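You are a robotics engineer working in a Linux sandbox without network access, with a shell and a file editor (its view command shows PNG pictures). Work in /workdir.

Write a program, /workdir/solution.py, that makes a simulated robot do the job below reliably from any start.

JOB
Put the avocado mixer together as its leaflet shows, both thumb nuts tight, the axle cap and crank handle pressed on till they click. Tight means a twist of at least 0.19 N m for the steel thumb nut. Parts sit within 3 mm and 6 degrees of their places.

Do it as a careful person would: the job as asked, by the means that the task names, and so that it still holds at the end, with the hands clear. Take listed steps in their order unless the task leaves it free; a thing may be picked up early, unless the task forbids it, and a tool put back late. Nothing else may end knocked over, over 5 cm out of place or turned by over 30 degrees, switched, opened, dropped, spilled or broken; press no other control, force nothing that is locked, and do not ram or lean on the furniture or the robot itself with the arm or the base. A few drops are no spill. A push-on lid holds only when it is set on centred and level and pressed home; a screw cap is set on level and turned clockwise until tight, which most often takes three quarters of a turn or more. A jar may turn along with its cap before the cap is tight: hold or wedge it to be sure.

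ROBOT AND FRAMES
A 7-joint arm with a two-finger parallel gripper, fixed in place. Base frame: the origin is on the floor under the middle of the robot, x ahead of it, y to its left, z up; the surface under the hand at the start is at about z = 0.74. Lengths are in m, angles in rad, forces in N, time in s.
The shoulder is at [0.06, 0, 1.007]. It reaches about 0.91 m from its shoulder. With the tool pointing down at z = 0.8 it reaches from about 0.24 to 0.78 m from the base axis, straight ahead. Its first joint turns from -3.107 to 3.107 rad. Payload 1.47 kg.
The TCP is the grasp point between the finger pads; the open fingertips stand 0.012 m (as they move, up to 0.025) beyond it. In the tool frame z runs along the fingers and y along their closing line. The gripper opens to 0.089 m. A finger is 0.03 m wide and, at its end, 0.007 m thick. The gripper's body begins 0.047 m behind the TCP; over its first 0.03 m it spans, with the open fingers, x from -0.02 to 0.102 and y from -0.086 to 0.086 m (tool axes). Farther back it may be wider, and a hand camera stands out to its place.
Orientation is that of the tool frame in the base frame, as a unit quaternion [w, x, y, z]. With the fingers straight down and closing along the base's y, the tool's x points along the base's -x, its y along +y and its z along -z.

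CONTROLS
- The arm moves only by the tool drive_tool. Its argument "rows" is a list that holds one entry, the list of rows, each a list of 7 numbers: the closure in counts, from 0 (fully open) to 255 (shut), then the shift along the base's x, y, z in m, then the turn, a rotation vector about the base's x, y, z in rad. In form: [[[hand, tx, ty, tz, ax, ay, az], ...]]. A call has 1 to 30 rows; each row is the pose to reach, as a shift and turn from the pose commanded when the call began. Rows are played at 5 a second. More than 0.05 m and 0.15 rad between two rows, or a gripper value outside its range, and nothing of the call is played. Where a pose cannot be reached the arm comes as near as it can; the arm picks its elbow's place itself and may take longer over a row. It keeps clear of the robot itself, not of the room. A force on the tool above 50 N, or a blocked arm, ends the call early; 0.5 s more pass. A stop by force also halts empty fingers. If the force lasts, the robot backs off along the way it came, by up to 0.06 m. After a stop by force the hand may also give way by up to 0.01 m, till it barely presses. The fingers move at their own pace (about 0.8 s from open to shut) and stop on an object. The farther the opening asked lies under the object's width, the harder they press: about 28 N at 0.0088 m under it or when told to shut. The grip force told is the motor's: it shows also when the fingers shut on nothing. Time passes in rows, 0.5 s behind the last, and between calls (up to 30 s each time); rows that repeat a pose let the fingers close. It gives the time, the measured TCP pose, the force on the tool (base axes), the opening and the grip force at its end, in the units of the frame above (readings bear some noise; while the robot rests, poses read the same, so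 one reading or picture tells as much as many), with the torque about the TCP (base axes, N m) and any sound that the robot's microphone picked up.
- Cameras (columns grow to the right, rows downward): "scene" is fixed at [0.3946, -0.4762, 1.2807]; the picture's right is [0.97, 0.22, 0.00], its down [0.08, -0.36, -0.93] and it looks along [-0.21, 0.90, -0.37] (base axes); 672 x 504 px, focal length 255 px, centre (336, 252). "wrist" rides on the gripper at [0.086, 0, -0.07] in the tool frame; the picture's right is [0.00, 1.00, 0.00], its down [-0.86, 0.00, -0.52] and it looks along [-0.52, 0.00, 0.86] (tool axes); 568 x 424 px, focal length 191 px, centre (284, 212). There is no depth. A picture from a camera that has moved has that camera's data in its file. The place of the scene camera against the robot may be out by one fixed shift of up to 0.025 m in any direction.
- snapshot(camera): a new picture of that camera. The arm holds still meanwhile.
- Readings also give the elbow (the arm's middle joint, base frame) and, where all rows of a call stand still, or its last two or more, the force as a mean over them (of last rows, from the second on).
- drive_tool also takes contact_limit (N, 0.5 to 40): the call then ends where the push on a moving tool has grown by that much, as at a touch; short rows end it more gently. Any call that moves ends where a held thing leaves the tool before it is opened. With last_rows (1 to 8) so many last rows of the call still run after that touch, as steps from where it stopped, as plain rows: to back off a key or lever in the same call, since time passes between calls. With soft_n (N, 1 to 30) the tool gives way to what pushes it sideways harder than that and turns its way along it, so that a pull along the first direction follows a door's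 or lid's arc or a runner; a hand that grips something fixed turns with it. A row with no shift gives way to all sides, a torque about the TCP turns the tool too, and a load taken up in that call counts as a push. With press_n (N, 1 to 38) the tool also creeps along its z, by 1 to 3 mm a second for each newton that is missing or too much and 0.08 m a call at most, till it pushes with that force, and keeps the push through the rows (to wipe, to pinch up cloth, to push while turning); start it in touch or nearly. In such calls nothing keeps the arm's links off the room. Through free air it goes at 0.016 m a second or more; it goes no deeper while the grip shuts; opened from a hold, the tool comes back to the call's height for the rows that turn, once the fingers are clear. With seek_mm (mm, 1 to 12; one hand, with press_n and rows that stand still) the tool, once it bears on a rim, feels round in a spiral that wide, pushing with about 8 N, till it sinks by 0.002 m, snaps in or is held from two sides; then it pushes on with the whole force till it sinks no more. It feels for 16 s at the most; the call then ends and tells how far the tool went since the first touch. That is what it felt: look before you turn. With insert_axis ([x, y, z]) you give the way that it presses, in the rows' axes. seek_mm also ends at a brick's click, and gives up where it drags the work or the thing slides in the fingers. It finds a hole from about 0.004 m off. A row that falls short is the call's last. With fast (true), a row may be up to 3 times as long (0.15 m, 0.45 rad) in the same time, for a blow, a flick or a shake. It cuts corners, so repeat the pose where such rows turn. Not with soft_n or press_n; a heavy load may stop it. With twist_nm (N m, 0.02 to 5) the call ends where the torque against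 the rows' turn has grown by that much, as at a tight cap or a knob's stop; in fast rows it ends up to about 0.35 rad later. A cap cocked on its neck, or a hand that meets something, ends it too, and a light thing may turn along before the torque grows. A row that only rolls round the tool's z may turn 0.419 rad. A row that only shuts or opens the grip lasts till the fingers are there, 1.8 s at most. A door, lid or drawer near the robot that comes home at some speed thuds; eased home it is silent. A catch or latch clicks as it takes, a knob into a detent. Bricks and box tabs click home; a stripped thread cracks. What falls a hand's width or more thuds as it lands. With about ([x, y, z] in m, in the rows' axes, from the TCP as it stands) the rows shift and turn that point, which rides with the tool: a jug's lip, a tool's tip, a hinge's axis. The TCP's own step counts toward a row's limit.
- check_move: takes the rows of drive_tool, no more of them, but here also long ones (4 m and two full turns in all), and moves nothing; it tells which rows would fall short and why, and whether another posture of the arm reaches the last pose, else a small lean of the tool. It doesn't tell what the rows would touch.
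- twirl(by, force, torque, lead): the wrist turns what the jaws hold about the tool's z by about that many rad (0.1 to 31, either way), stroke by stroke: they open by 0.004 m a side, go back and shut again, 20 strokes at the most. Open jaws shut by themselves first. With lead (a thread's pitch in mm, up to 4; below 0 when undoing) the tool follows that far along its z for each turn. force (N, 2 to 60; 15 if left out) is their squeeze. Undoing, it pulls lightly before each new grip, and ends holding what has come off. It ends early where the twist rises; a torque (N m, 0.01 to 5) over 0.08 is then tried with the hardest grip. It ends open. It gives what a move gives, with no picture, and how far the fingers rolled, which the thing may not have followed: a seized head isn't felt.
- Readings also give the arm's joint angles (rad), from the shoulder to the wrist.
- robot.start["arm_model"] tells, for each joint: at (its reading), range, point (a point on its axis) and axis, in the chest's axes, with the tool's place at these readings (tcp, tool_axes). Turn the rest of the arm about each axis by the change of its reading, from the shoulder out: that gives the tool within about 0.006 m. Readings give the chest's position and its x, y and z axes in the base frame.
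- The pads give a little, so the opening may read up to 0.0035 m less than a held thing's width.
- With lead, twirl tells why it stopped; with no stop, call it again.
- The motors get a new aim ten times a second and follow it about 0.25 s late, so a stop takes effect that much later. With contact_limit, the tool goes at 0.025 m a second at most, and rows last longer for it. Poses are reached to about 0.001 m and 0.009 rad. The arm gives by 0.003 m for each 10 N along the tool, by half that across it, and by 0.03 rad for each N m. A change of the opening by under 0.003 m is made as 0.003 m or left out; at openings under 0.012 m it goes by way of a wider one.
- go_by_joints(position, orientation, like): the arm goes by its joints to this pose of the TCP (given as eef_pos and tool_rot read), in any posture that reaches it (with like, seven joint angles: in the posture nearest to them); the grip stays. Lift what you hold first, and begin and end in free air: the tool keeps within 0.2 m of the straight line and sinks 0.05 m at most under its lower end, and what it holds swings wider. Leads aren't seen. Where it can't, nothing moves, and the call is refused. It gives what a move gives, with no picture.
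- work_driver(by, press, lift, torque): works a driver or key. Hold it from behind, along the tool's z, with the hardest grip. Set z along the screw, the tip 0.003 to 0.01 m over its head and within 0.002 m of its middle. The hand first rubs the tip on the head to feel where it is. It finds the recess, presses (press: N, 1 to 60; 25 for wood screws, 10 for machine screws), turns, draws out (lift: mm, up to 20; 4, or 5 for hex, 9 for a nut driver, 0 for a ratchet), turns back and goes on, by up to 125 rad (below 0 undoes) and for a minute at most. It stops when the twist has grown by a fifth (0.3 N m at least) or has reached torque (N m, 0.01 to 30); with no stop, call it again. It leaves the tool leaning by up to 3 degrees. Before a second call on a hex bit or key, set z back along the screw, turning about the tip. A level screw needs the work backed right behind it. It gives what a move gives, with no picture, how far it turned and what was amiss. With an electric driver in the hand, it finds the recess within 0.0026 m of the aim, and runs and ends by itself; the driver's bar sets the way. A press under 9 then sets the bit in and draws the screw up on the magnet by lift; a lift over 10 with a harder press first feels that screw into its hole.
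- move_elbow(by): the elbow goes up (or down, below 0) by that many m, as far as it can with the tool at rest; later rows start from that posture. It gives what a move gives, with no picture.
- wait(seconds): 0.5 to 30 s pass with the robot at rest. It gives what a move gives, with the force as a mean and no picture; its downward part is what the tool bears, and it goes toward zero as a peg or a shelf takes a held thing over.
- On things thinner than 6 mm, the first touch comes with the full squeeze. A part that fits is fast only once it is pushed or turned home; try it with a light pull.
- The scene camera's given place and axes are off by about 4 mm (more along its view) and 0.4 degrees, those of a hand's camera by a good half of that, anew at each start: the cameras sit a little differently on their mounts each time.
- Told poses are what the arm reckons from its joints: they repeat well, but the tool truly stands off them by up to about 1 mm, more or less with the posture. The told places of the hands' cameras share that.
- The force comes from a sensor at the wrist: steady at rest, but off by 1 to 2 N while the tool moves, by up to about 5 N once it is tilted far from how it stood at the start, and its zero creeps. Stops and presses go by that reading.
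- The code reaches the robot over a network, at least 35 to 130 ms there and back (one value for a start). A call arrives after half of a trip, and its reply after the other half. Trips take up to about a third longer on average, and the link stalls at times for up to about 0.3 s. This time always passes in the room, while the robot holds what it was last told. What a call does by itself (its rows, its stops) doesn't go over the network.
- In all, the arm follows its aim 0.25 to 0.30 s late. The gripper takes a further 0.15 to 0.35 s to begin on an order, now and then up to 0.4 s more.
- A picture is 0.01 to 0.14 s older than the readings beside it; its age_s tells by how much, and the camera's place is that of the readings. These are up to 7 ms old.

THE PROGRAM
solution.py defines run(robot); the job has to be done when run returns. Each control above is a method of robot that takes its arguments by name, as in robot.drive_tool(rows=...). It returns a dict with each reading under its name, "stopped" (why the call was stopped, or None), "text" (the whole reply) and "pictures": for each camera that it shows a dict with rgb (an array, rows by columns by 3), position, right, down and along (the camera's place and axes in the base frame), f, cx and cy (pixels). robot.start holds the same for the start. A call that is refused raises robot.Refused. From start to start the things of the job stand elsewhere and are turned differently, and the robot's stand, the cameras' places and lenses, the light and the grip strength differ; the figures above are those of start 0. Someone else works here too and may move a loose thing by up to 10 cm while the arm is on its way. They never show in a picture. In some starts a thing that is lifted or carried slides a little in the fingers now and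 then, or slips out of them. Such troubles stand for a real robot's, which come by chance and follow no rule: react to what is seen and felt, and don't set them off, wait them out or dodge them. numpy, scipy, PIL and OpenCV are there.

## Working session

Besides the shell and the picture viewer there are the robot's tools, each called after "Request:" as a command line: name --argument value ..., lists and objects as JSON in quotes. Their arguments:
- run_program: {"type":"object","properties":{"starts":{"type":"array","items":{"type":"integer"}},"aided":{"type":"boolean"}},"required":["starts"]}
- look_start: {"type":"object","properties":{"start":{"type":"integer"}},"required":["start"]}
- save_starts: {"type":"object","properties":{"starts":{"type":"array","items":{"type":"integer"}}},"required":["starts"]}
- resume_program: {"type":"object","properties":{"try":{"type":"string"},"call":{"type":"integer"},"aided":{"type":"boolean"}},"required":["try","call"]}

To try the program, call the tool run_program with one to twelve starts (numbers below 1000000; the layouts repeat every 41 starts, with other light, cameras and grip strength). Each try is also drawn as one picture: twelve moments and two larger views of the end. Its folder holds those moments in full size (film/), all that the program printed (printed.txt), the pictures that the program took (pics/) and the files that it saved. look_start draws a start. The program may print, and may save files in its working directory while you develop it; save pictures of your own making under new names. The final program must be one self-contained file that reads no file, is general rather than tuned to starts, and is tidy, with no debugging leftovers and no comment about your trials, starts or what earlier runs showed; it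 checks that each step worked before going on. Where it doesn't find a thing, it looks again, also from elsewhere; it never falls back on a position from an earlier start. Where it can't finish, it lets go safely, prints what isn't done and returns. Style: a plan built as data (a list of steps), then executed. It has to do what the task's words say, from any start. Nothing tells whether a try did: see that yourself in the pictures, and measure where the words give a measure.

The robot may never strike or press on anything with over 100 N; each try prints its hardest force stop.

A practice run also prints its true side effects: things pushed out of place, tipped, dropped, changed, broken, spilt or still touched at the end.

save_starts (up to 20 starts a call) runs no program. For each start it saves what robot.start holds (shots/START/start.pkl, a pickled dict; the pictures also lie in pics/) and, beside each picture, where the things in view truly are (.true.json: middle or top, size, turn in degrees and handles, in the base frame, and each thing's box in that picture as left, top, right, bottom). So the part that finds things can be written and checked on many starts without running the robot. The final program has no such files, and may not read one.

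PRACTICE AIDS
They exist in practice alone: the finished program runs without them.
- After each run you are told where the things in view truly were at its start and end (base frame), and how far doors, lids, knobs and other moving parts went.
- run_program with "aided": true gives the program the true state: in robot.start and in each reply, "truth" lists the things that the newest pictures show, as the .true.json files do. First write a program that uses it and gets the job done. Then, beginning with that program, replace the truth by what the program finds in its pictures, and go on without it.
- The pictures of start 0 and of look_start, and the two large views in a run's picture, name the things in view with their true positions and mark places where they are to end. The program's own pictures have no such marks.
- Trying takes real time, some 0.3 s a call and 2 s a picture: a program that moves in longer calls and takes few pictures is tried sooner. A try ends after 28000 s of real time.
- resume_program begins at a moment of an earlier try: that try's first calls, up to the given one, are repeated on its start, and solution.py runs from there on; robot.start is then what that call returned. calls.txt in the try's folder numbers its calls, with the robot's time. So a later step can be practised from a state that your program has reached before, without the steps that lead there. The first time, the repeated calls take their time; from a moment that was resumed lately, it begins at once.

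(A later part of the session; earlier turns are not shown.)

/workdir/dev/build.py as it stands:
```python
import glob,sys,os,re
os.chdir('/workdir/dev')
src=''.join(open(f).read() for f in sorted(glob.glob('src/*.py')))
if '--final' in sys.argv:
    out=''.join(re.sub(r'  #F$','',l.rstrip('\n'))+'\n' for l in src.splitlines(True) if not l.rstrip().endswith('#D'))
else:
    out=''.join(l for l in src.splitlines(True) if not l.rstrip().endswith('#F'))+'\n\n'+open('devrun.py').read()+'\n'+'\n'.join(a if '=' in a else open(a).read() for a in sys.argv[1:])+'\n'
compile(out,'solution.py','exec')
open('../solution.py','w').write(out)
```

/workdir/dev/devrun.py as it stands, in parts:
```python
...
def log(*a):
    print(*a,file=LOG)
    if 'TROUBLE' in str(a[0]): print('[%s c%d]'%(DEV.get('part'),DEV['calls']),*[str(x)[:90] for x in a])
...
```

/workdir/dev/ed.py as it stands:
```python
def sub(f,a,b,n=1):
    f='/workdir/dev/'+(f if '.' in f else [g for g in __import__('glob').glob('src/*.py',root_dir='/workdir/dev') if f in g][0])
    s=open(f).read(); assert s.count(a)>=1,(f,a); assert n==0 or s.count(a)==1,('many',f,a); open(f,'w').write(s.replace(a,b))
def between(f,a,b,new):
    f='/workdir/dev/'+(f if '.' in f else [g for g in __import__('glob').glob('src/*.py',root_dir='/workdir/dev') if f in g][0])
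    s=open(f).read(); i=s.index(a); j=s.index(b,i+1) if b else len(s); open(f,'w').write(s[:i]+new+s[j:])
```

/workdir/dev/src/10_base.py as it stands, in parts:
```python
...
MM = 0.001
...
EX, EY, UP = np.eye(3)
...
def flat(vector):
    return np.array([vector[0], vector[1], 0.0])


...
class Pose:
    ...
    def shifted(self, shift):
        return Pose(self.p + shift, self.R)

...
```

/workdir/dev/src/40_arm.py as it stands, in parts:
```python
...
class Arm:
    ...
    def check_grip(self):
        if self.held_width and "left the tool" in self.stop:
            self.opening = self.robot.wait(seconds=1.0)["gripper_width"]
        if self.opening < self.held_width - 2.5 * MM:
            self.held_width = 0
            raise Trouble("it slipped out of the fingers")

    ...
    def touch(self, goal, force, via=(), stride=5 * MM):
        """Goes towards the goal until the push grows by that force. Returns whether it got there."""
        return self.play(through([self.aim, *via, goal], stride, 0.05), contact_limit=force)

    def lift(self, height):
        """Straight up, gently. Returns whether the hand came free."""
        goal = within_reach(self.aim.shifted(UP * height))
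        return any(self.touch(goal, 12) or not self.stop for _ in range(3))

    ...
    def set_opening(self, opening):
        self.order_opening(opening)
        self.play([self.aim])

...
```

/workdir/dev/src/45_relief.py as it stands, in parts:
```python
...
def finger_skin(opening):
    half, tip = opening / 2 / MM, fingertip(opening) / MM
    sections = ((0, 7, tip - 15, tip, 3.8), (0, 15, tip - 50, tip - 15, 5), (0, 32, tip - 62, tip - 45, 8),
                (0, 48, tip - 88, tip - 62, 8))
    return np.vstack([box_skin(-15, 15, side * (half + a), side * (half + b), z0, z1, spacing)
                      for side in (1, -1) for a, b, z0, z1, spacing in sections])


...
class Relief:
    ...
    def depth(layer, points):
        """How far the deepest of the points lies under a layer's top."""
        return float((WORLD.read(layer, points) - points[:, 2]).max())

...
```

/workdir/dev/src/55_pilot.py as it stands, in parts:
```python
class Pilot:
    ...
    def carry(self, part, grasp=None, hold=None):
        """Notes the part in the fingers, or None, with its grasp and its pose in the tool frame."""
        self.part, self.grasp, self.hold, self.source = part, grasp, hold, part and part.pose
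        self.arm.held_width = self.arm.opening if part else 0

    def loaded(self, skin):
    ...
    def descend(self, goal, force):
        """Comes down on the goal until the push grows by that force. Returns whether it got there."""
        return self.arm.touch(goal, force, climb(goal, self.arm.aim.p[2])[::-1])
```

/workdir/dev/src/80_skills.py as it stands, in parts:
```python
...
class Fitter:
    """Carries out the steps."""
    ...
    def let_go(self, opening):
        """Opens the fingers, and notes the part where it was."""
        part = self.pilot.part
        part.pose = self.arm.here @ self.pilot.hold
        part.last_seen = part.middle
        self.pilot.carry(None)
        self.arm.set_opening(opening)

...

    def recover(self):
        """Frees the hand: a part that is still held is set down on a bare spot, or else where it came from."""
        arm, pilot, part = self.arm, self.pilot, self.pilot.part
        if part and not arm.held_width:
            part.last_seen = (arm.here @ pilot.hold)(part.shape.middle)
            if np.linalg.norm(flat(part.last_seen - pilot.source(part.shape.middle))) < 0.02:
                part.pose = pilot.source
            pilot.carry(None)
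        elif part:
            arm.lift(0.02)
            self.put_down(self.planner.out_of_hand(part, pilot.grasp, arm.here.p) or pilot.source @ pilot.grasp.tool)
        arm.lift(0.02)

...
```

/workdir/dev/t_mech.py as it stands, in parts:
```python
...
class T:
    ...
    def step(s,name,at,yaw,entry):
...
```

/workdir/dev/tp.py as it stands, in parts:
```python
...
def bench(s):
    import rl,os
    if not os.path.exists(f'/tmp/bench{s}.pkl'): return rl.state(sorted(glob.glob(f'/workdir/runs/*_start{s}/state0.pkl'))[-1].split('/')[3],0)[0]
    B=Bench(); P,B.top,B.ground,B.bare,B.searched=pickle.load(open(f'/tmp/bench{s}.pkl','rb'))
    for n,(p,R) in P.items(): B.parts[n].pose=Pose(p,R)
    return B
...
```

```bash
cd /workdir/dev; cat > probe.py <<'E'
def run(robot):
    print([l for l in robot.start['text'].splitlines() if not l.startswith(('chest','joint','elbow'))])
    robot.snapshot(camera="wrist")
    r=robot.snapshot(camera="scene")
    print([(t['name'],t['centre'],t.get('tilt')) for t in r['truth'] if t['name'] in('drive gear','crank axle')])
E
cp probe.py ../solution.py
```

```text
(no output)
```

Request:
resume_program --try "060_start152" --call 285 --aided true

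```text
start 152: the program ran to its end; ended at 512 s after 2 calls; force stops 0; side effects: mixer drive is still touched; picture: runs/064_start152/film.png
truly, at the start (base frame, m): mixer stand middle [0.573, -0.127, 0.831], turned -96.0 degrees; mixer bowl middle [0.687, 0.09, 0.778], turned -23.0 degrees; splash guard middle [0.561, -0.332, 0.751], turned -93.0 degrees; mashing paddle middle [0.418, 0.157, 0.82], turned -90.0 degrees; gear deck middle [0.43, -0.145, 0.761], turned 100.0 degrees; top plate middle [0.373, -0.12, 0.758], turned -80.0 degrees; short axle middle [0.415, -0.319, 0.772], turned -98.0 degrees; crank axle middle [0.408, -0.367, 0.791], turned -98.0 degrees; brass bushing middle [0.537, -0.433, 0.749], turned -3.0 degrees; small gear middle [0.285, -0.048, 0.75], turned -78.0 degrees; double gear middle [0.285, 0.131, 0.758], turned -166.0 degrees; drive gear middle [0.408, 0.044, 0.768], turned -70.0 degrees; spacer sleeve middle [0.584, -0.444, 0.759], turned -164.0 degrees; spacer sleeve middle [0.482, -0.448, 0.759], turned -108.0 degrees; crank arm middle [0.554, 0.07, 0.755], turned -45.0 degrees; steel thumb nut middle [0.36, -0.474, 0.747], turned -82.0 degrees
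truly, at the end (base frame, m): mixer stand middle [0.573, -0.127, 0.831], turned -96.0 degrees; mixer bowl middle [0.573, -0.126, 0.788], turned -103.0 degrees; splash guard middle [0.573, -0.127, 0.831], turned -87.0 degrees; mashing paddle middle [0.573, -0.126, 0.824], turned -94.0 degrees; gear deck middle [0.573, -0.127, 0.858], turned -96.0 degrees; top plate middle [0.373, -0.12, 0.758], turned -80.0 degrees; short axle middle [0.57, -0.159, 0.88], turned -55.0 degrees; crank axle middle [0.567, -0.191, 0.899], turned -36.0 degrees; brass bushing middle [0.573, -0.127, 0.863], turned -9.0 degrees; small gear middle [0.573, -0.126, 0.883], turned -34.0 degrees; double gear middle [0.57, -0.159, 0.882], turned -112.0 degrees; drive gear middle [0.567, -0.191, 0.882], turned -96.0 degrees; spacer sleeve middle [0.584, -0.444, 0.759], turned -164.0 degrees; spacer sleeve middle [0.482, -0.448, 0.759], turned -108.0 degrees; crank arm middle [0.554, 0.07, 0.755], turned -45.0 degrees; steel thumb nut middle [0.36, -0.474, 0.747], turned -82.0 degrees
['time_s: 511.6', 'eef_pos: [0.567, -0.1912, 0.9219]', 'tool_rot: [0.0, 0.999, -0.052, 0.0]', 'wrist_force: [-0.6, 0.2, 0.6]', 'ft_torque: [-0.06, -0.1, 0.0]', 'gripper_width: 0.0157', 'gripper_force: 27.9', "stopped in row 20: the force on the tool changed by as much as was asked; the commanded pose now lies on the row's line, as far along as the tool got"]
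[('crank axle', [0.567, -0.191, 0.899], 0), ('drive gear', [0.567, -0.191, 0.882], 1)]
```

```bash
cd /workdir/dev; cp ../backup/final_v2.py ../solution.py; python - <<'E'
import cv2,glob,numpy as np
ims=[cv2.resize(cv2.imread(sorted(glob.glob(f'../runs/{r}_start152/pics/*wrist.png'))[-1])[60:300,164:404],None,fx=2.5,fy=2.5,interpolation=cv2.INTER_CUBIC) for r in('063','064')]
cv2.imwrite('/tmp/a.png',np.hstack(ims))
E
```

```text
(no output)
```

View /tmp/a.png

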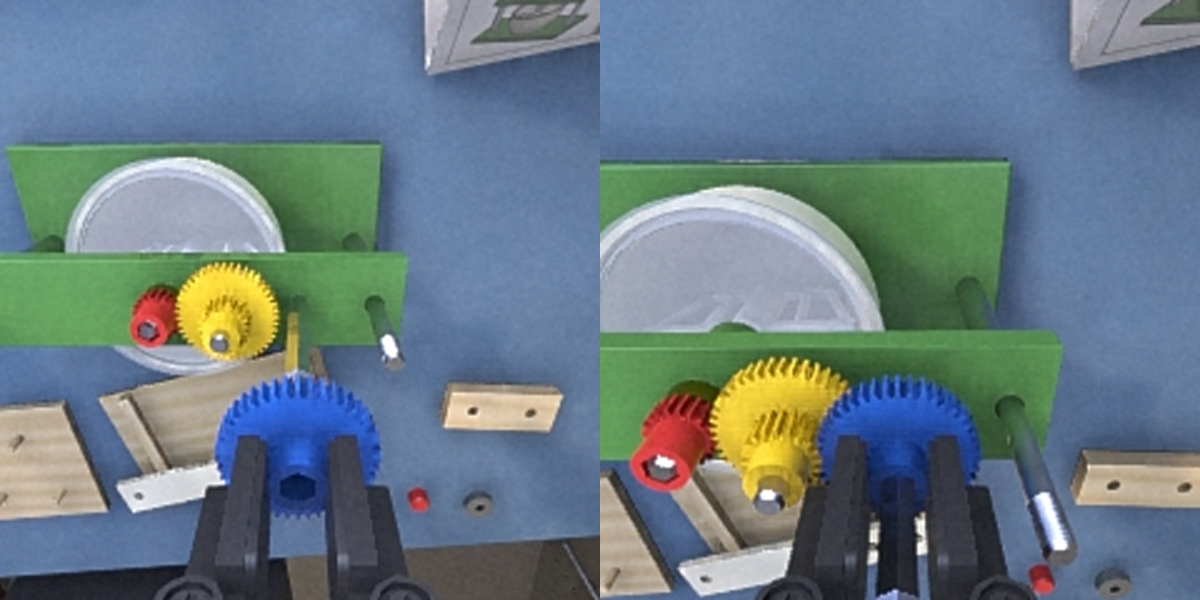

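```bash
cd /workdir/dev; cp probe.py ../solution.py
```

```text
(no output)
```

Request:
resume_program --try "060_start152" --call 289 --aided true

```text
start 152: the program ran to its end; ended at 517 s after 2 calls; force stops 0; side effects: none; picture: runs/065_start152/film.png
truly, at the start (base frame, m): mixer stand middle [0.573, -0.127, 0.831], turned -96.0 degrees; mixer bowl middle [0.687, 0.09, 0.778], turned -23.0 degrees; splash guard middle [0.561, -0.332, 0.751], turned -93.0 degrees; mashing paddle middle [0.418, 0.157, 0.82], turned -90.0 degrees; gear deck middle [0.43, -0.145, 0.761], turned 100.0 degrees; top plate middle [0.373, -0.12, 0.758], turned -80.0 degrees; short axle middle [0.415, -0.319, 0.772], turned -98.0 degrees; crank axle middle [0.408, -0.367, 0.791], turned -98.0 degrees; brass bushing middle [0.537, -0.433, 0.749], turned -3.0 degrees; small gear middle [0.285, -0.048, 0.75], turned -78.0 degrees; double gear middle [0.285, 0.131, 0.758], turned -166.0 degrees; drive gear middle [0.408, 0.044, 0.768], turned -70.0 degrees; spacer sleeve middle [0.584, -0.444, 0.759], turned -164.0 degrees; spacer sleeve middle [0.482, -0.448, 0.759], turned -108.0 degrees; crank arm middle [0.554, 0.07, 0.755], turned -45.0 degrees; steel thumb nut middle [0.36, -0.474, 0.747], turned -82.0 degrees
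truly, at the end (base frame, m): mixer stand middle [0.569, -0.126, 0.831], turned -98.0 degrees; mixer bowl middle [0.569, -0.125, 0.788], turned -105.0 degrees; splash guard middle [0.569, -0.126, 0.831], turned -89.0 degrees; mashing paddle middle [0.57, -0.125, 0.824], turned -92.0 degrees; gear deck middle [0.57, -0.126, 0.858], turned -98.0 degrees; top plate middle [0.373, -0.12, 0.758], turned -80.0 degrees; short axle middle [0.565, -0.157, 0.88], turned -57.0 degrees; crank axle middle [0.561, -0.189, 0.899], turned -16.0 degrees; brass bushing middle [0.57, -0.126, 0.863], turned -11.0 degrees; small gear middle [0.57, -0.125, 0.883], turned -31.0 degrees; double gear middle [0.566, -0.158, 0.882], turned -114.0 degrees; drive gear middle [0.561, -0.189, 0.882], turned -76.0 degrees; spacer sleeve middle [0.584, -0.444, 0.759], turned -164.0 degrees; spacer sleeve middle [0.482, -0.448, 0.759], turned -108.0 degrees; crank arm middle [0.554, 0.07, 0.755], turned -45.0 degrees; steel thumb nut middle [0.36, -0.474, 0.747], turned -82.0 degrees
['time_s: 516.7', 'eef_pos: [0.531, -0.1411, 0.9818]', 'tool_rot: [0.0, 0.988, -0.151, -0.001]', 'wrist_force: [-0.8, 0.4, 0.1]', 'ft_torque: [-0.05, -0.12, 0.0]', 'gripper_width: 0.0', 'gripper_force: 20.8', 'stopped in row 6: the held thing left the tool; the commanded pose is now the measured one']
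[('crank axle', [0.561, -0.189, 0.899], 0), ('drive gear', [0.561, -0.189, 0.882], 0)]
```

Request:
resume_program --try "060_start152" --call 277 --aided true

```text
start 152: the program ran to its end; ended at 496 s after 2 calls; force stops 0; side effects: mixer drive is still touched; picture: runs/066_start152/film.png
truly, at the start (base frame, m): mixer stand middle [0.573, -0.127, 0.831], turned -96.0 degrees; mixer bowl middle [0.687, 0.09, 0.778], turned -23.0 degrees; splash guard middle [0.561, -0.332, 0.751], turned -93.0 degrees; mashing paddle middle [0.418, 0.157, 0.82], turned -90.0 degrees; gear deck middle [0.43, -0.145, 0.761], turned 100.0 degrees; top plate middle [0.373, -0.12, 0.758], turned -80.0 degrees; short axle middle [0.415, -0.319, 0.772], turned -98.0 degrees; crank axle middle [0.408, -0.367, 0.791], turned -98.0 degrees; brass bushing middle [0.537, -0.433, 0.749], turned -3.0 degrees; small gear middle [0.285, -0.048, 0.75], turned -78.0 degrees; double gear middle [0.285, 0.131, 0.758], turned -166.0 degrees; drive gear middle [0.408, 0.044, 0.768], turned -70.0 degrees; spacer sleeve middle [0.584, -0.444, 0.759], turned -164.0 degrees; spacer sleeve middle [0.482, -0.448, 0.759], turned -108.0 degrees; crank arm middle [0.554, 0.07, 0.755], turned -45.0 degrees; steel thumb nut middle [0.36, -0.474, 0.747], turned -82.0 degrees
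truly, at the end (base frame, m): mixer stand middle [0.573, -0.127, 0.831], turned -96.0 degrees; mixer bowl middle [0.574, -0.127, 0.788], turned -103.0 degrees; splash guard middle [0.574, -0.126, 0.831], turned -88.0 degrees; mashing paddle middle [0.573, -0.127, 0.824], turned -94.0 degrees; gear deck middle [0.573, -0.127, 0.858], turned -96.0 degrees; top plate middle [0.373, -0.12, 0.758], turned -80.0 degrees; crank axle middle [0.567, -0.191, 0.899], turned -35.0 degrees; small gear middle [0.573, -0.127, 0.882], turned -34.0 degrees; double gear middle [0.57, -0.159, 0.882], turned -112.0 degrees; drive gear middle [0.408, 0.044, 0.768], turned -70.0 degrees; crank arm middle [0.554, 0.07, 0.755], turned -45.0 degrees; steel thumb nut middle [0.3, -0.335, 0.747], turned 147.0 degrees; axle cap middle [0.31, -0.278, 0.747], turned 24.0 degrees; peg board middle [0.39, 0.122, 0.754], turned -90.0 degrees; plate rest middle [0.408, -0.114, 0.747], turned -80.0 degrees; axle holder middle [0.412, -0.342, 0.748], turned -98.0 degrees
['time_s: 496.2', 'eef_pos: [0.4086, 0.0434, 0.8031]', 'tool_rot: [0.0, 0.985, 0.173, -0.003]', 'wrist_force: [-0.6, 0.2, 0.4]', 'mean force: [-0.58, 0.3, 0.25]', 'ft_torque: [-0.06, -0.11, 0.0]', 'gripper_width: 0.0157', 'gripper_force: 27.5']
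[('crank axle', [0.567, -0.191, 0.899], 0), ('drive gear', [0.408, 0.044, 0.768], 1)]
```

```bash
cd /workdir/dev; cp ../backup/final_v2.py ../solution.py; python - <<'E'
import cv2,glob,numpy as np
ims=[cv2.resize(cv2.imread(sorted(glob.glob(f'../runs/{r}_start152/pics/*wrist.png'))[-1])[60:300,164:404],None,fx=2.5,fy=2.5,interpolation=cv2.INTER_CUBIC) for r in('066','065')]
cv2.imwrite('/tmp/a.png',np.hstack(ims))
E
```

```text
(no output)
```

View /tmp/a.png

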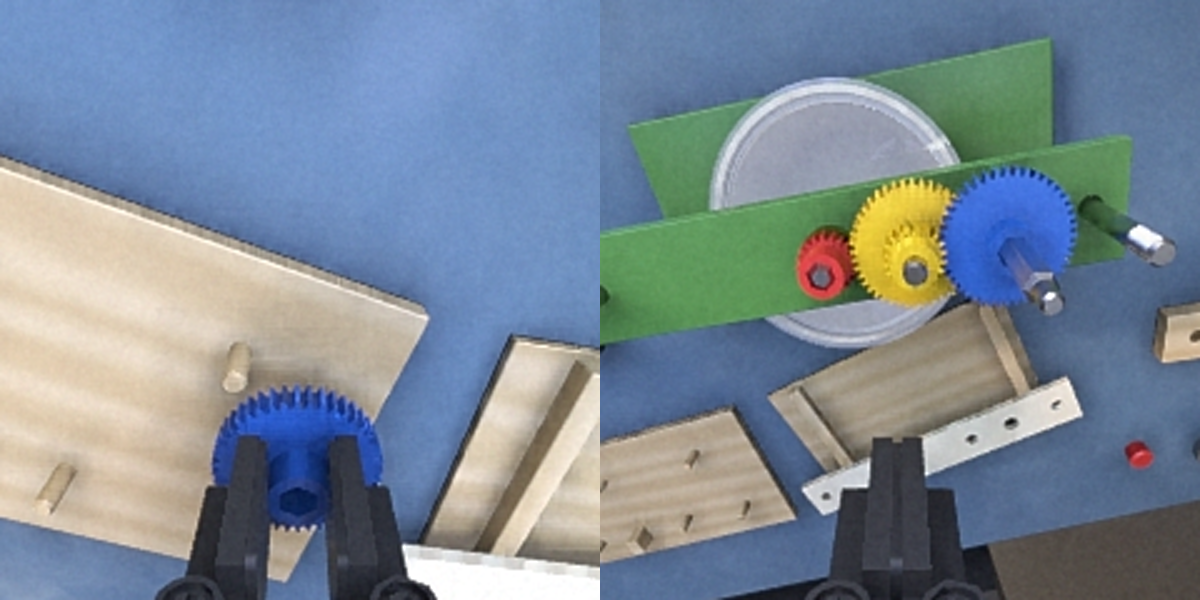

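```bash
cd /workdir/dev; sed -n '/^class Relief/,$p' src/45_relief.py; cat > e_tmp.py <<'E'
from ed import *
sub('arm','''        if self.held_width and "left the tool" in self.stop:
''','''        if self.held_width and ("left the tool" in self.stop or self.opening < self.held_width - 2.5 * MM):
''')
sub('pilot','''        self.arm.held_width = self.arm.opening if part else 0
''','''        self.arm.held_width = min(self.arm.opening, grasp.width) if part else 0

    def astride(self):
        """Whether something that stands on the table or the mixer reaches up between the fingers."""
        relief = self.bench.relief()
        return relief.depth(relief.wide, self.arm.here(finger_skin(0))) > -3 * MM
''')
between('skills','    def recover(self):','        elif part:\n            arm.lift(0.02)','''    def recover(self):
        """Frees the hand: a part that is still held is set down on a bare spot, or else where it came from.
        Where a part has slipped down its shaft, the fingers have shut on that, so they open before they rise."""
        arm, pilot, part = self.arm, self.pilot, self.pilot.part
        if part and not arm.held_width and (arm.opening < 2 * MM or pilot.astride()):
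            source = pilot.source
            self.let_go(pilot.grasp.eased)
            part.pose = source if np.linalg.norm(flat(part.middle - source(part.shape.middle))) < 0.02 else None
''')
E
python e_tmp.py; sed -n '/def recover/,/def withdraw/p' src/80_skills.py
cat > x_shaftslip.py <<'E'
_lower=Fitter.lower; _done=set()
def lower(self,step,goal,lead,remedies):
    arm=self.arm
    if step.part not in _done and step.part not in('bowl','paddle','short axle','crank axle','second sleeve','second nut'):
        _done.add(step.part); entry=step.entry*MM
        self.pilot.descend(goal.shifted(lead+UP*(entry+5*MM)),6)
        arm.touch(goal.shifted(UP*max(min(entry*.45,.022),(step.short+2)*MM)),6,[goal.shifted(lead+UP*max(entry-3*MM,0))])
        w=arm.held_width; arm.set_opening(self.pilot.grasp.eased); arm.set_opening(0); arm.held_width=w
        log('   FORCED at %.1f w %.1f'%((arm.here.p[2]-goal.p[2])/MM,arm.opening/MM),self.pilot.astride())
        arm.check_grip()
    return _lower(self,step,goal,lead,remedies)
Fitter.lower=lower
E
python build.py x_shaftslip.py TRIES=4
```

```text
class Relief:
    """The heights on the table: of the known things exactly, and of everything grown by two margins."""

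    def __init__(self, things, ground):
        self.exact = np.full_like(ground, TABLE)
        tops = [pose(np.vstack([block.low, block.high])) for shape, pose in things for block in shape.blocks]
        for corners in sorted(tops, key=lambda points: points[:, 2].max()):
            cv2.fillConvexPoly(self.exact, footprint(corners), float(corners[:, 2].max()))
        self.near = np.maximum(cv2.dilate(self.exact, disc(2)), ground)
        self.wide = cv2.dilate(self.near, disc(7))
        self.ground = ground

    @staticmethod
    def depth(layer, points):
        """How far the deepest of the points lies under a layer's top."""
        return float((WORLD.read(layer, points) - points[:, 2]).max())

    def crowding(self, points):
        """Zero for points in the clear, about one for points close to something, ten or more where they hit it."""
        depths = [self.depth(layer, points) / MM for layer in (self.exact, self.ground, self.near, self.wide)]
        return float(np.clip(np.array(depths) / (1, 10, 4, 20), 0, (5, 6, 1.5, 1)) @ (10, 1, 1, 1))
    def recover(self):
        """Frees the hand: a part that is still held is set down on a bare spot, or else where it came from.
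        Where a part has slipped down its shaft, the fingers have shut on that, so they open before they rise."""
        arm, pilot, part = self.arm, self.pilot, self.pilot.part
        if part and not arm.held_width and (arm.opening < 2 * MM or pilot.astride()):
            source = pilot.source
            self.let_go(pilot.grasp.eased)
            part.pose = source if np.linalg.norm(flat(part.middle - source(part.shape.middle))) < 0.02 else None
        elif part:
            arm.lift(0.02)
            self.put_down(self.planner.out_of_hand(part, pilot.grasp, arm.here.p) or pilot.source @ pilot.grasp.tool)
        arm.lift(0.02)

    def withdraw(self):
```

Request:
run_program --starts '[152,155]' --aided true

```text
start 152: the program ran to its end; ended at 1527 s after 921 calls; force stops 0; side effects: none; picture: runs/067_start152/film.png
truly, at the start (base frame, m): mixer stand middle [0.573, -0.127, 0.831], turned -96.0 degrees; mixer bowl middle [0.687, 0.09, 0.778], turned -23.0 degrees; splash guard middle [0.561, -0.332, 0.751], turned -93.0 degrees; mashing paddle middle [0.418, 0.157, 0.82], turned -90.0 degrees; gear deck middle [0.43, -0.145, 0.761], turned 100.0 degrees; top plate middle [0.373, -0.12, 0.758], turned -80.0 degrees; short axle middle [0.415, -0.319, 0.772], turned -98.0 degrees; crank axle middle [0.408, -0.367, 0.791], turned -98.0 degrees; brass bushing middle [0.537, -0.433, 0.749], turned -3.0 degrees; small gear middle [0.285, -0.048, 0.75], turned -78.0 degrees; double gear middle [0.285, 0.131, 0.758], turned -166.0 degrees; drive gear middle [0.408, 0.044, 0.768], turned -70.0 degrees; spacer sleeve middle [0.584, -0.444, 0.759], turned -164.0 degrees; spacer sleeve middle [0.482, -0.448, 0.759], turned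 -108.0 degrees; crank arm middle [0.554, 0.07, 0.755], turned -45.0 degrees; steel thumb nut middle [0.36, -0.474, 0.747], turned -82.0 degrees
truly, at the end (base frame, m): mixer stand middle [0.571, -0.126, 0.831], turned -95.0 degrees; mixer bowl middle [0.571, -0.126, 0.788], turned -100.0 degrees; splash guard middle [0.57, -0.126, 0.831], turned -79.0 degrees; mashing paddle middle [0.57, -0.126, 0.824], turned -90.0 degrees; gear deck middle [0.57, -0.126, 0.858], turned -95.0 degrees; top plate middle [0.57, -0.126, 0.905], turned -95.0 degrees; short axle middle [0.567, -0.158, 0.88], turned -34.0 degrees; brass bushing middle [0.57, -0.126, 0.863], turned 18.0 degrees; small gear middle [0.57, -0.126, 0.882], turned -31.0 degrees; double gear middle [0.567, -0.158, 0.882], turned -112.0 degrees; drive gear middle [0.564, -0.19, 0.882], turned -107.0 degrees; spacer sleeve middle [0.579, -0.026, 0.883], turned -123.0 degrees; crank arm middle [0.575, -0.164, 0.928], turned 65.0 degrees; steel thumb nut middle [0.58, -0.027, 0.914], turned -32.0 degrees; steel thumb nut middle [0.561, -0.226, 0.914], turned 83.0 degrees; axle cap middle [0.564, -0.188, 0.943], turned -6.0 degrees
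[splash guard c95]   TROUBLE it slipped out of the fingers
[gear deck c118]   TROUBLE it slipped out of the fingers
[gear deck c135]   TROUBLE it does not come up
[bushing c187]   TROUBLE it slipped out of the fingers
[small gear c279]   TROUBLE it slipped out of the fingers
[double gear c302]   TROUBLE it slipped out of the fingers
[drive gear c328]   TROUBLE it slipped out of the fingers
[first sleeve c353]   TROUBLE it slipped out of the fingers
[top plate c395]   TROUBLE it slipped out of the fingers
[handle c801]   TROUBLE it slipped out of the fingers
[handle c827]   TROUBLE it slipped out of the fingers
t=1527 calls=921 cpu=78 mem=297M
The mixer is put together.

start 155: the program ran to its end; ended at 1496 s after 903 calls; force stops 0; side effects: none; picture: runs/067_start155/film.png
truly, at the start (base frame, m): mixer stand middle [0.455, 0.484, 0.831], turned -48.0 degrees; mixer bowl middle [0.456, 0.775, 0.778], turned 15.0 degrees; splash guard middle [0.657, 0.364, 0.751], turned 42.0 degrees; mashing paddle middle [0.189, 0.669, 0.82], turned -41.0 degrees; gear deck middle [0.395, 0.381, 0.761], turned -46.0 degrees; top plate middle [0.342, 0.33, 0.758], turned -46.0 degrees; short axle middle [0.565, 0.278, 0.772], turned -44.0 degrees; crank axle middle [0.599, 0.244, 0.791], turned -44.0 degrees; brass bushing middle [0.325, 0.254, 0.749], turned 105.0 degrees; small gear middle [0.262, 0.322, 0.75], turned 140.0 degrees; double gear middle [0.509, 0.658, 0.758], turned -134.0 degrees; drive gear middle [0.04, 0.573, 0.758], turned 5.0 degrees; spacer sleeve middle [0.514, 0.236, 0.759], turned 155.0 degrees; spacer sleeve middle [0.734, 0.283, 0.759], turned 37.0 degrees; crank arm middle [0.233, 0.45, 0.755], turned 32.0 degrees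; steel thumb nut middle [0.797, 0.287, 0.747], turned -139.0 degrees
truly, at the end (base frame, m): mixer stand middle [0.453, 0.485, 0.831], turned -47.0 degrees; mixer bowl middle [0.453, 0.485, 0.788], turned 19.0 degrees; splash guard middle [0.453, 0.484, 0.831], turned 69.0 degrees; gear deck middle [0.453, 0.484, 0.858], turned -47.0 degrees; top plate middle [0.452, 0.485, 0.905], turned -47.0 degrees; double gear middle [0.474, 0.461, 0.882], turned -152.0 degrees; drive gear middle [0.496, 0.438, 0.882], turned -2.0 degrees; crank arm middle [0.48, 0.46, 0.928], turned 124.0 degrees; crank handle middle [0.465, 0.482, 0.952], turned 135.0 degrees; plate rest middle [0.368, 0.355, 0.747], turned -46.0 degrees; axle holder middle [0.581, 0.261, 0.748], turned -45.0 degrees
[splash guard c123]   TROUBLE it slipped out of the fingers
[gear deck c153]   TROUBLE it slipped out of the fingers
[bushing c175]   TROUBLE it slipped out of the fingers
[small gear c267]   TROUBLE it slipped out of the fingers
[double gear c289]   TROUBLE it slipped out of the fingers
[drive gear c311]   TROUBLE it slipped out of the fingers
[first sleeve c333]   TROUBLE it slipped out of the fingers
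[top plate c377]   TROUBLE it slipped out of the fingers
[handle c780]   TROUBLE it slipped out of the fingers
t=1496 calls=903 cpu=78 mem=297M
The mixer is put together.
```

```bash
cd /workdir/dev; cp -r src ../backup/src_c13b; grep -h -E "FORCED" ../runs/067_start152/log.txt | tr -s ' ' | tr '\n' ';'; echo; sed -n '/^== 3/,/^== 4/p' ../runs/067_start152/log.txt | cut -c1-140; sed -n '/^== 16/,/^== 17/p' ../runs/067_start152/log.txt | cut -c1-140
```

```text
 FORCED at 21.9 w 10.1 True; FORCED at 69.4 w 0.0 False; FORCED at 17.8 w 9.5 True; FORCED at 10.8 w 0.0 True; FORCED at 19.3 w 0.0 False; FORCED at 21.5 w 8.8 True; FORCED at 22.2 w 7.6 True; FORCED at 19.7 w 0.0 False; FORCED at 13.7 w 25.2 False; FORCED at 24.6 w 20.0 True; FORCED at 12.1 w 0.0 False; FORCED at 5.5 w 18.0 True;
== 3 gear deck call 101 t=189 cpu=32
   search gear deck 0.42
   located c105 p35 [ 0.431 -0.145  0.761] r 0.40 fit 0.62 ERR [ 0.6  0.3 -0. ] tilt 0/0 dyaw 0.2
   plan gear deck 7 5.2 pitch 0 44 [-70.   0.   9.] roll -51 91
   there? 0.75 of 0.75, fit 0.62 [0. 0. 0.]
   picked w 43.9 [ 0.5  0.  -0.3] [0.3 0.2 0.2]
   hold 0.69 0.58 [-0.  0.  3.] [0. 0. 0.] 
   in hand c113 p37 ERR [-0.1 -0.6 -0.3] tilt 0/0 dyaw -0.6
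   stand stayed? 0.58 of 0.57
   FORCED at 69.4 w 0.0 False
  TROUBLE it slipped out of the fingers
   stand jump 0.4 fit 0.30
   seated? 0.07 0.67 [-0.2 -1.4  2.4] [-0.8  0.4 46. ] tilt 5.2
   seat c124 p39 ERR [  0.4  -0.1 -47. ] tilt 0/5 dyaw 0.4 stand ERR [ 0.4 -0.1  0. ] tilt 0/0 dyaw 0.4
   marks 0.86
   located c128 p41 [ 0.573 -0.127  0.904] r 0.53 fit 0.72 ERR [ 0.3 -0.2 -1.1] tilt 6/5 dyaw 0.4
   plan gear deck 7 2.2 pitch 0 44 [0. 0. 7.] roll -81 -82
   there? 0.71 of 0.71, fit 0.72 [0. 0. 0.]
   picked w 44.5 [ 0.   0.  -0.4] [-0.2  0.2  0.1]
  TROUBLE it does not come up
   search gear deck 0.71
   marks 0.86
   located c145 p44 [0.649 0.106 0.744] r 0.60 fit 0.74 ERR [ 0.4 -0.2 -1.6] tilt 1/0 dyaw 0.2
   plan gear deck 7 1.5 pitch 0 44 [0.  0.  7.8] roll -40 -82
   there? 0.66 of 0.66, fit 0.74 [0. 0. 0.]
   picked w 43.9 [ 0.3  0.  -0.6] [0.4 0.3 0.4]
   hold 0.75 0.46 [-0.  0.  3.] [0. 0. 0.] 
   in hand c152 p46 ERR [ 0.2 -0.  -0.9] tilt 0/0 dyaw 0.4
   stand stayed? 0.00 of 0.30
   stand jump 3.1 fit 0.56
   hold 0.73 0.46 [ 0. -0.  3.] [0. 0. 0.] 
   in hand c158 p49 ERR [-0.4 -1.  -1.5] tilt 0/1 dyaw 0.1
   stand stayed? 0.00 of 0.56
   gap 67.4 [ 0.3 -0.4] [ 0.1  0.4 -0.4] 
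   gap -1.0 [-0.2 -0.4] [-1.2  0.  -0.5] 
   stand jump 0.5 fit 0.56
   seated? 0.73 0.73 [ 0.1  0.2 -1.4] [ 0.2  0.2 -1.4] tilt 2.0
   seat c170 p51 ERR [-0.3 -0.4  0. ] tilt 0/0 dyaw -0.1 stand ERR [0.7 0.6 0. ] tilt 0/0 dyaw -0.1
== 4 bushing call 170 t=309 cpu=38
== 16 handle call 776 t=1288 cpu=65
   search handle 0.49
   located c780 p131 [ 0.446 -0.535  0.751] r 0.66 fit 0.59 
   plan handle 7 inf
   plan handle 31 8.0 pitch -70 25.6 [ 0.  0. 35.] roll 19 84
   there? 0.62 of 0.62, fit 0.59 [ 0.  -0.8  0. ]
   picked w 25.9 [-0.4  0.   0.3] [0.1 1.  1.6]
     >> 793 out of reach, approached as far as the arm can row 1
   search handle 0.57
   located c794 p134 [ 0.411 -0.49   0.76 ] r 0.60 fit 0.62 
   plan handle 7 0.0 pitch 0 25.6 [ 0.  0. 31.] roll -6 -5
   there? 0.61 of 0.61, fit 0.62 [ 0.8 -0.8  0. ]
   picked w 25.6 [ 0.5  0.  -0.7] [0.1 1.  1.4]
     >> 800 heard thud
     >> 800 stopped in row 10: the held thing left the tool; the commanded pose is now the measured one
  TROUBLE it slipped out of the fingers
   search handle 0.60
   located c815 p141 [ 0.53  -0.316  0.76 ] r 0.57 fit 0.65 
   plan handle 7 0.1 pitch 0 25.6 [ 0.  0. 31.] roll -26 -5
   there? 0.62 of 0.62, fit 0.65 [0. 0. 0.]
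   picked w 25.6 [-0.3  0.   0.1] [-0.3  0.9  1.4]
   hold 0.61 0.52 [ 0. -0. -0.] [ 0. -3.  0.] 
   in hand c822 p143 
   stand stayed? 0.58 of 0.59
     >> 826 stopped in row 1: the held thing left the tool; the commanded pose is now the measured one
   FORCED at 12.1 w 0.0 False
  TROUBLE it slipped out of the fingers
   stand jump 0.7 fit 0.57
   seated? 0.64 0.64 [ 1.1 -0.3 -1.5] [ 1.1 -0.4 -1.4] tilt 2.5
   seat c833 p145  stand ERR [ 0.4 -0.1  0. ] tilt 0/0 dyaw -0.1
   press 14 gap -2.9 [0.  2.2 6.5] 
     >> 841 heard snap
   press 14 gap -3.9 [0.  2.8 9.3] clicked
   stand jump 0.2 fit 0.57
== 17 cap call 847 t=1417 cpu=75
```

```bash
cd /workdir/dev; python build.py
```

```text
(no output)
```

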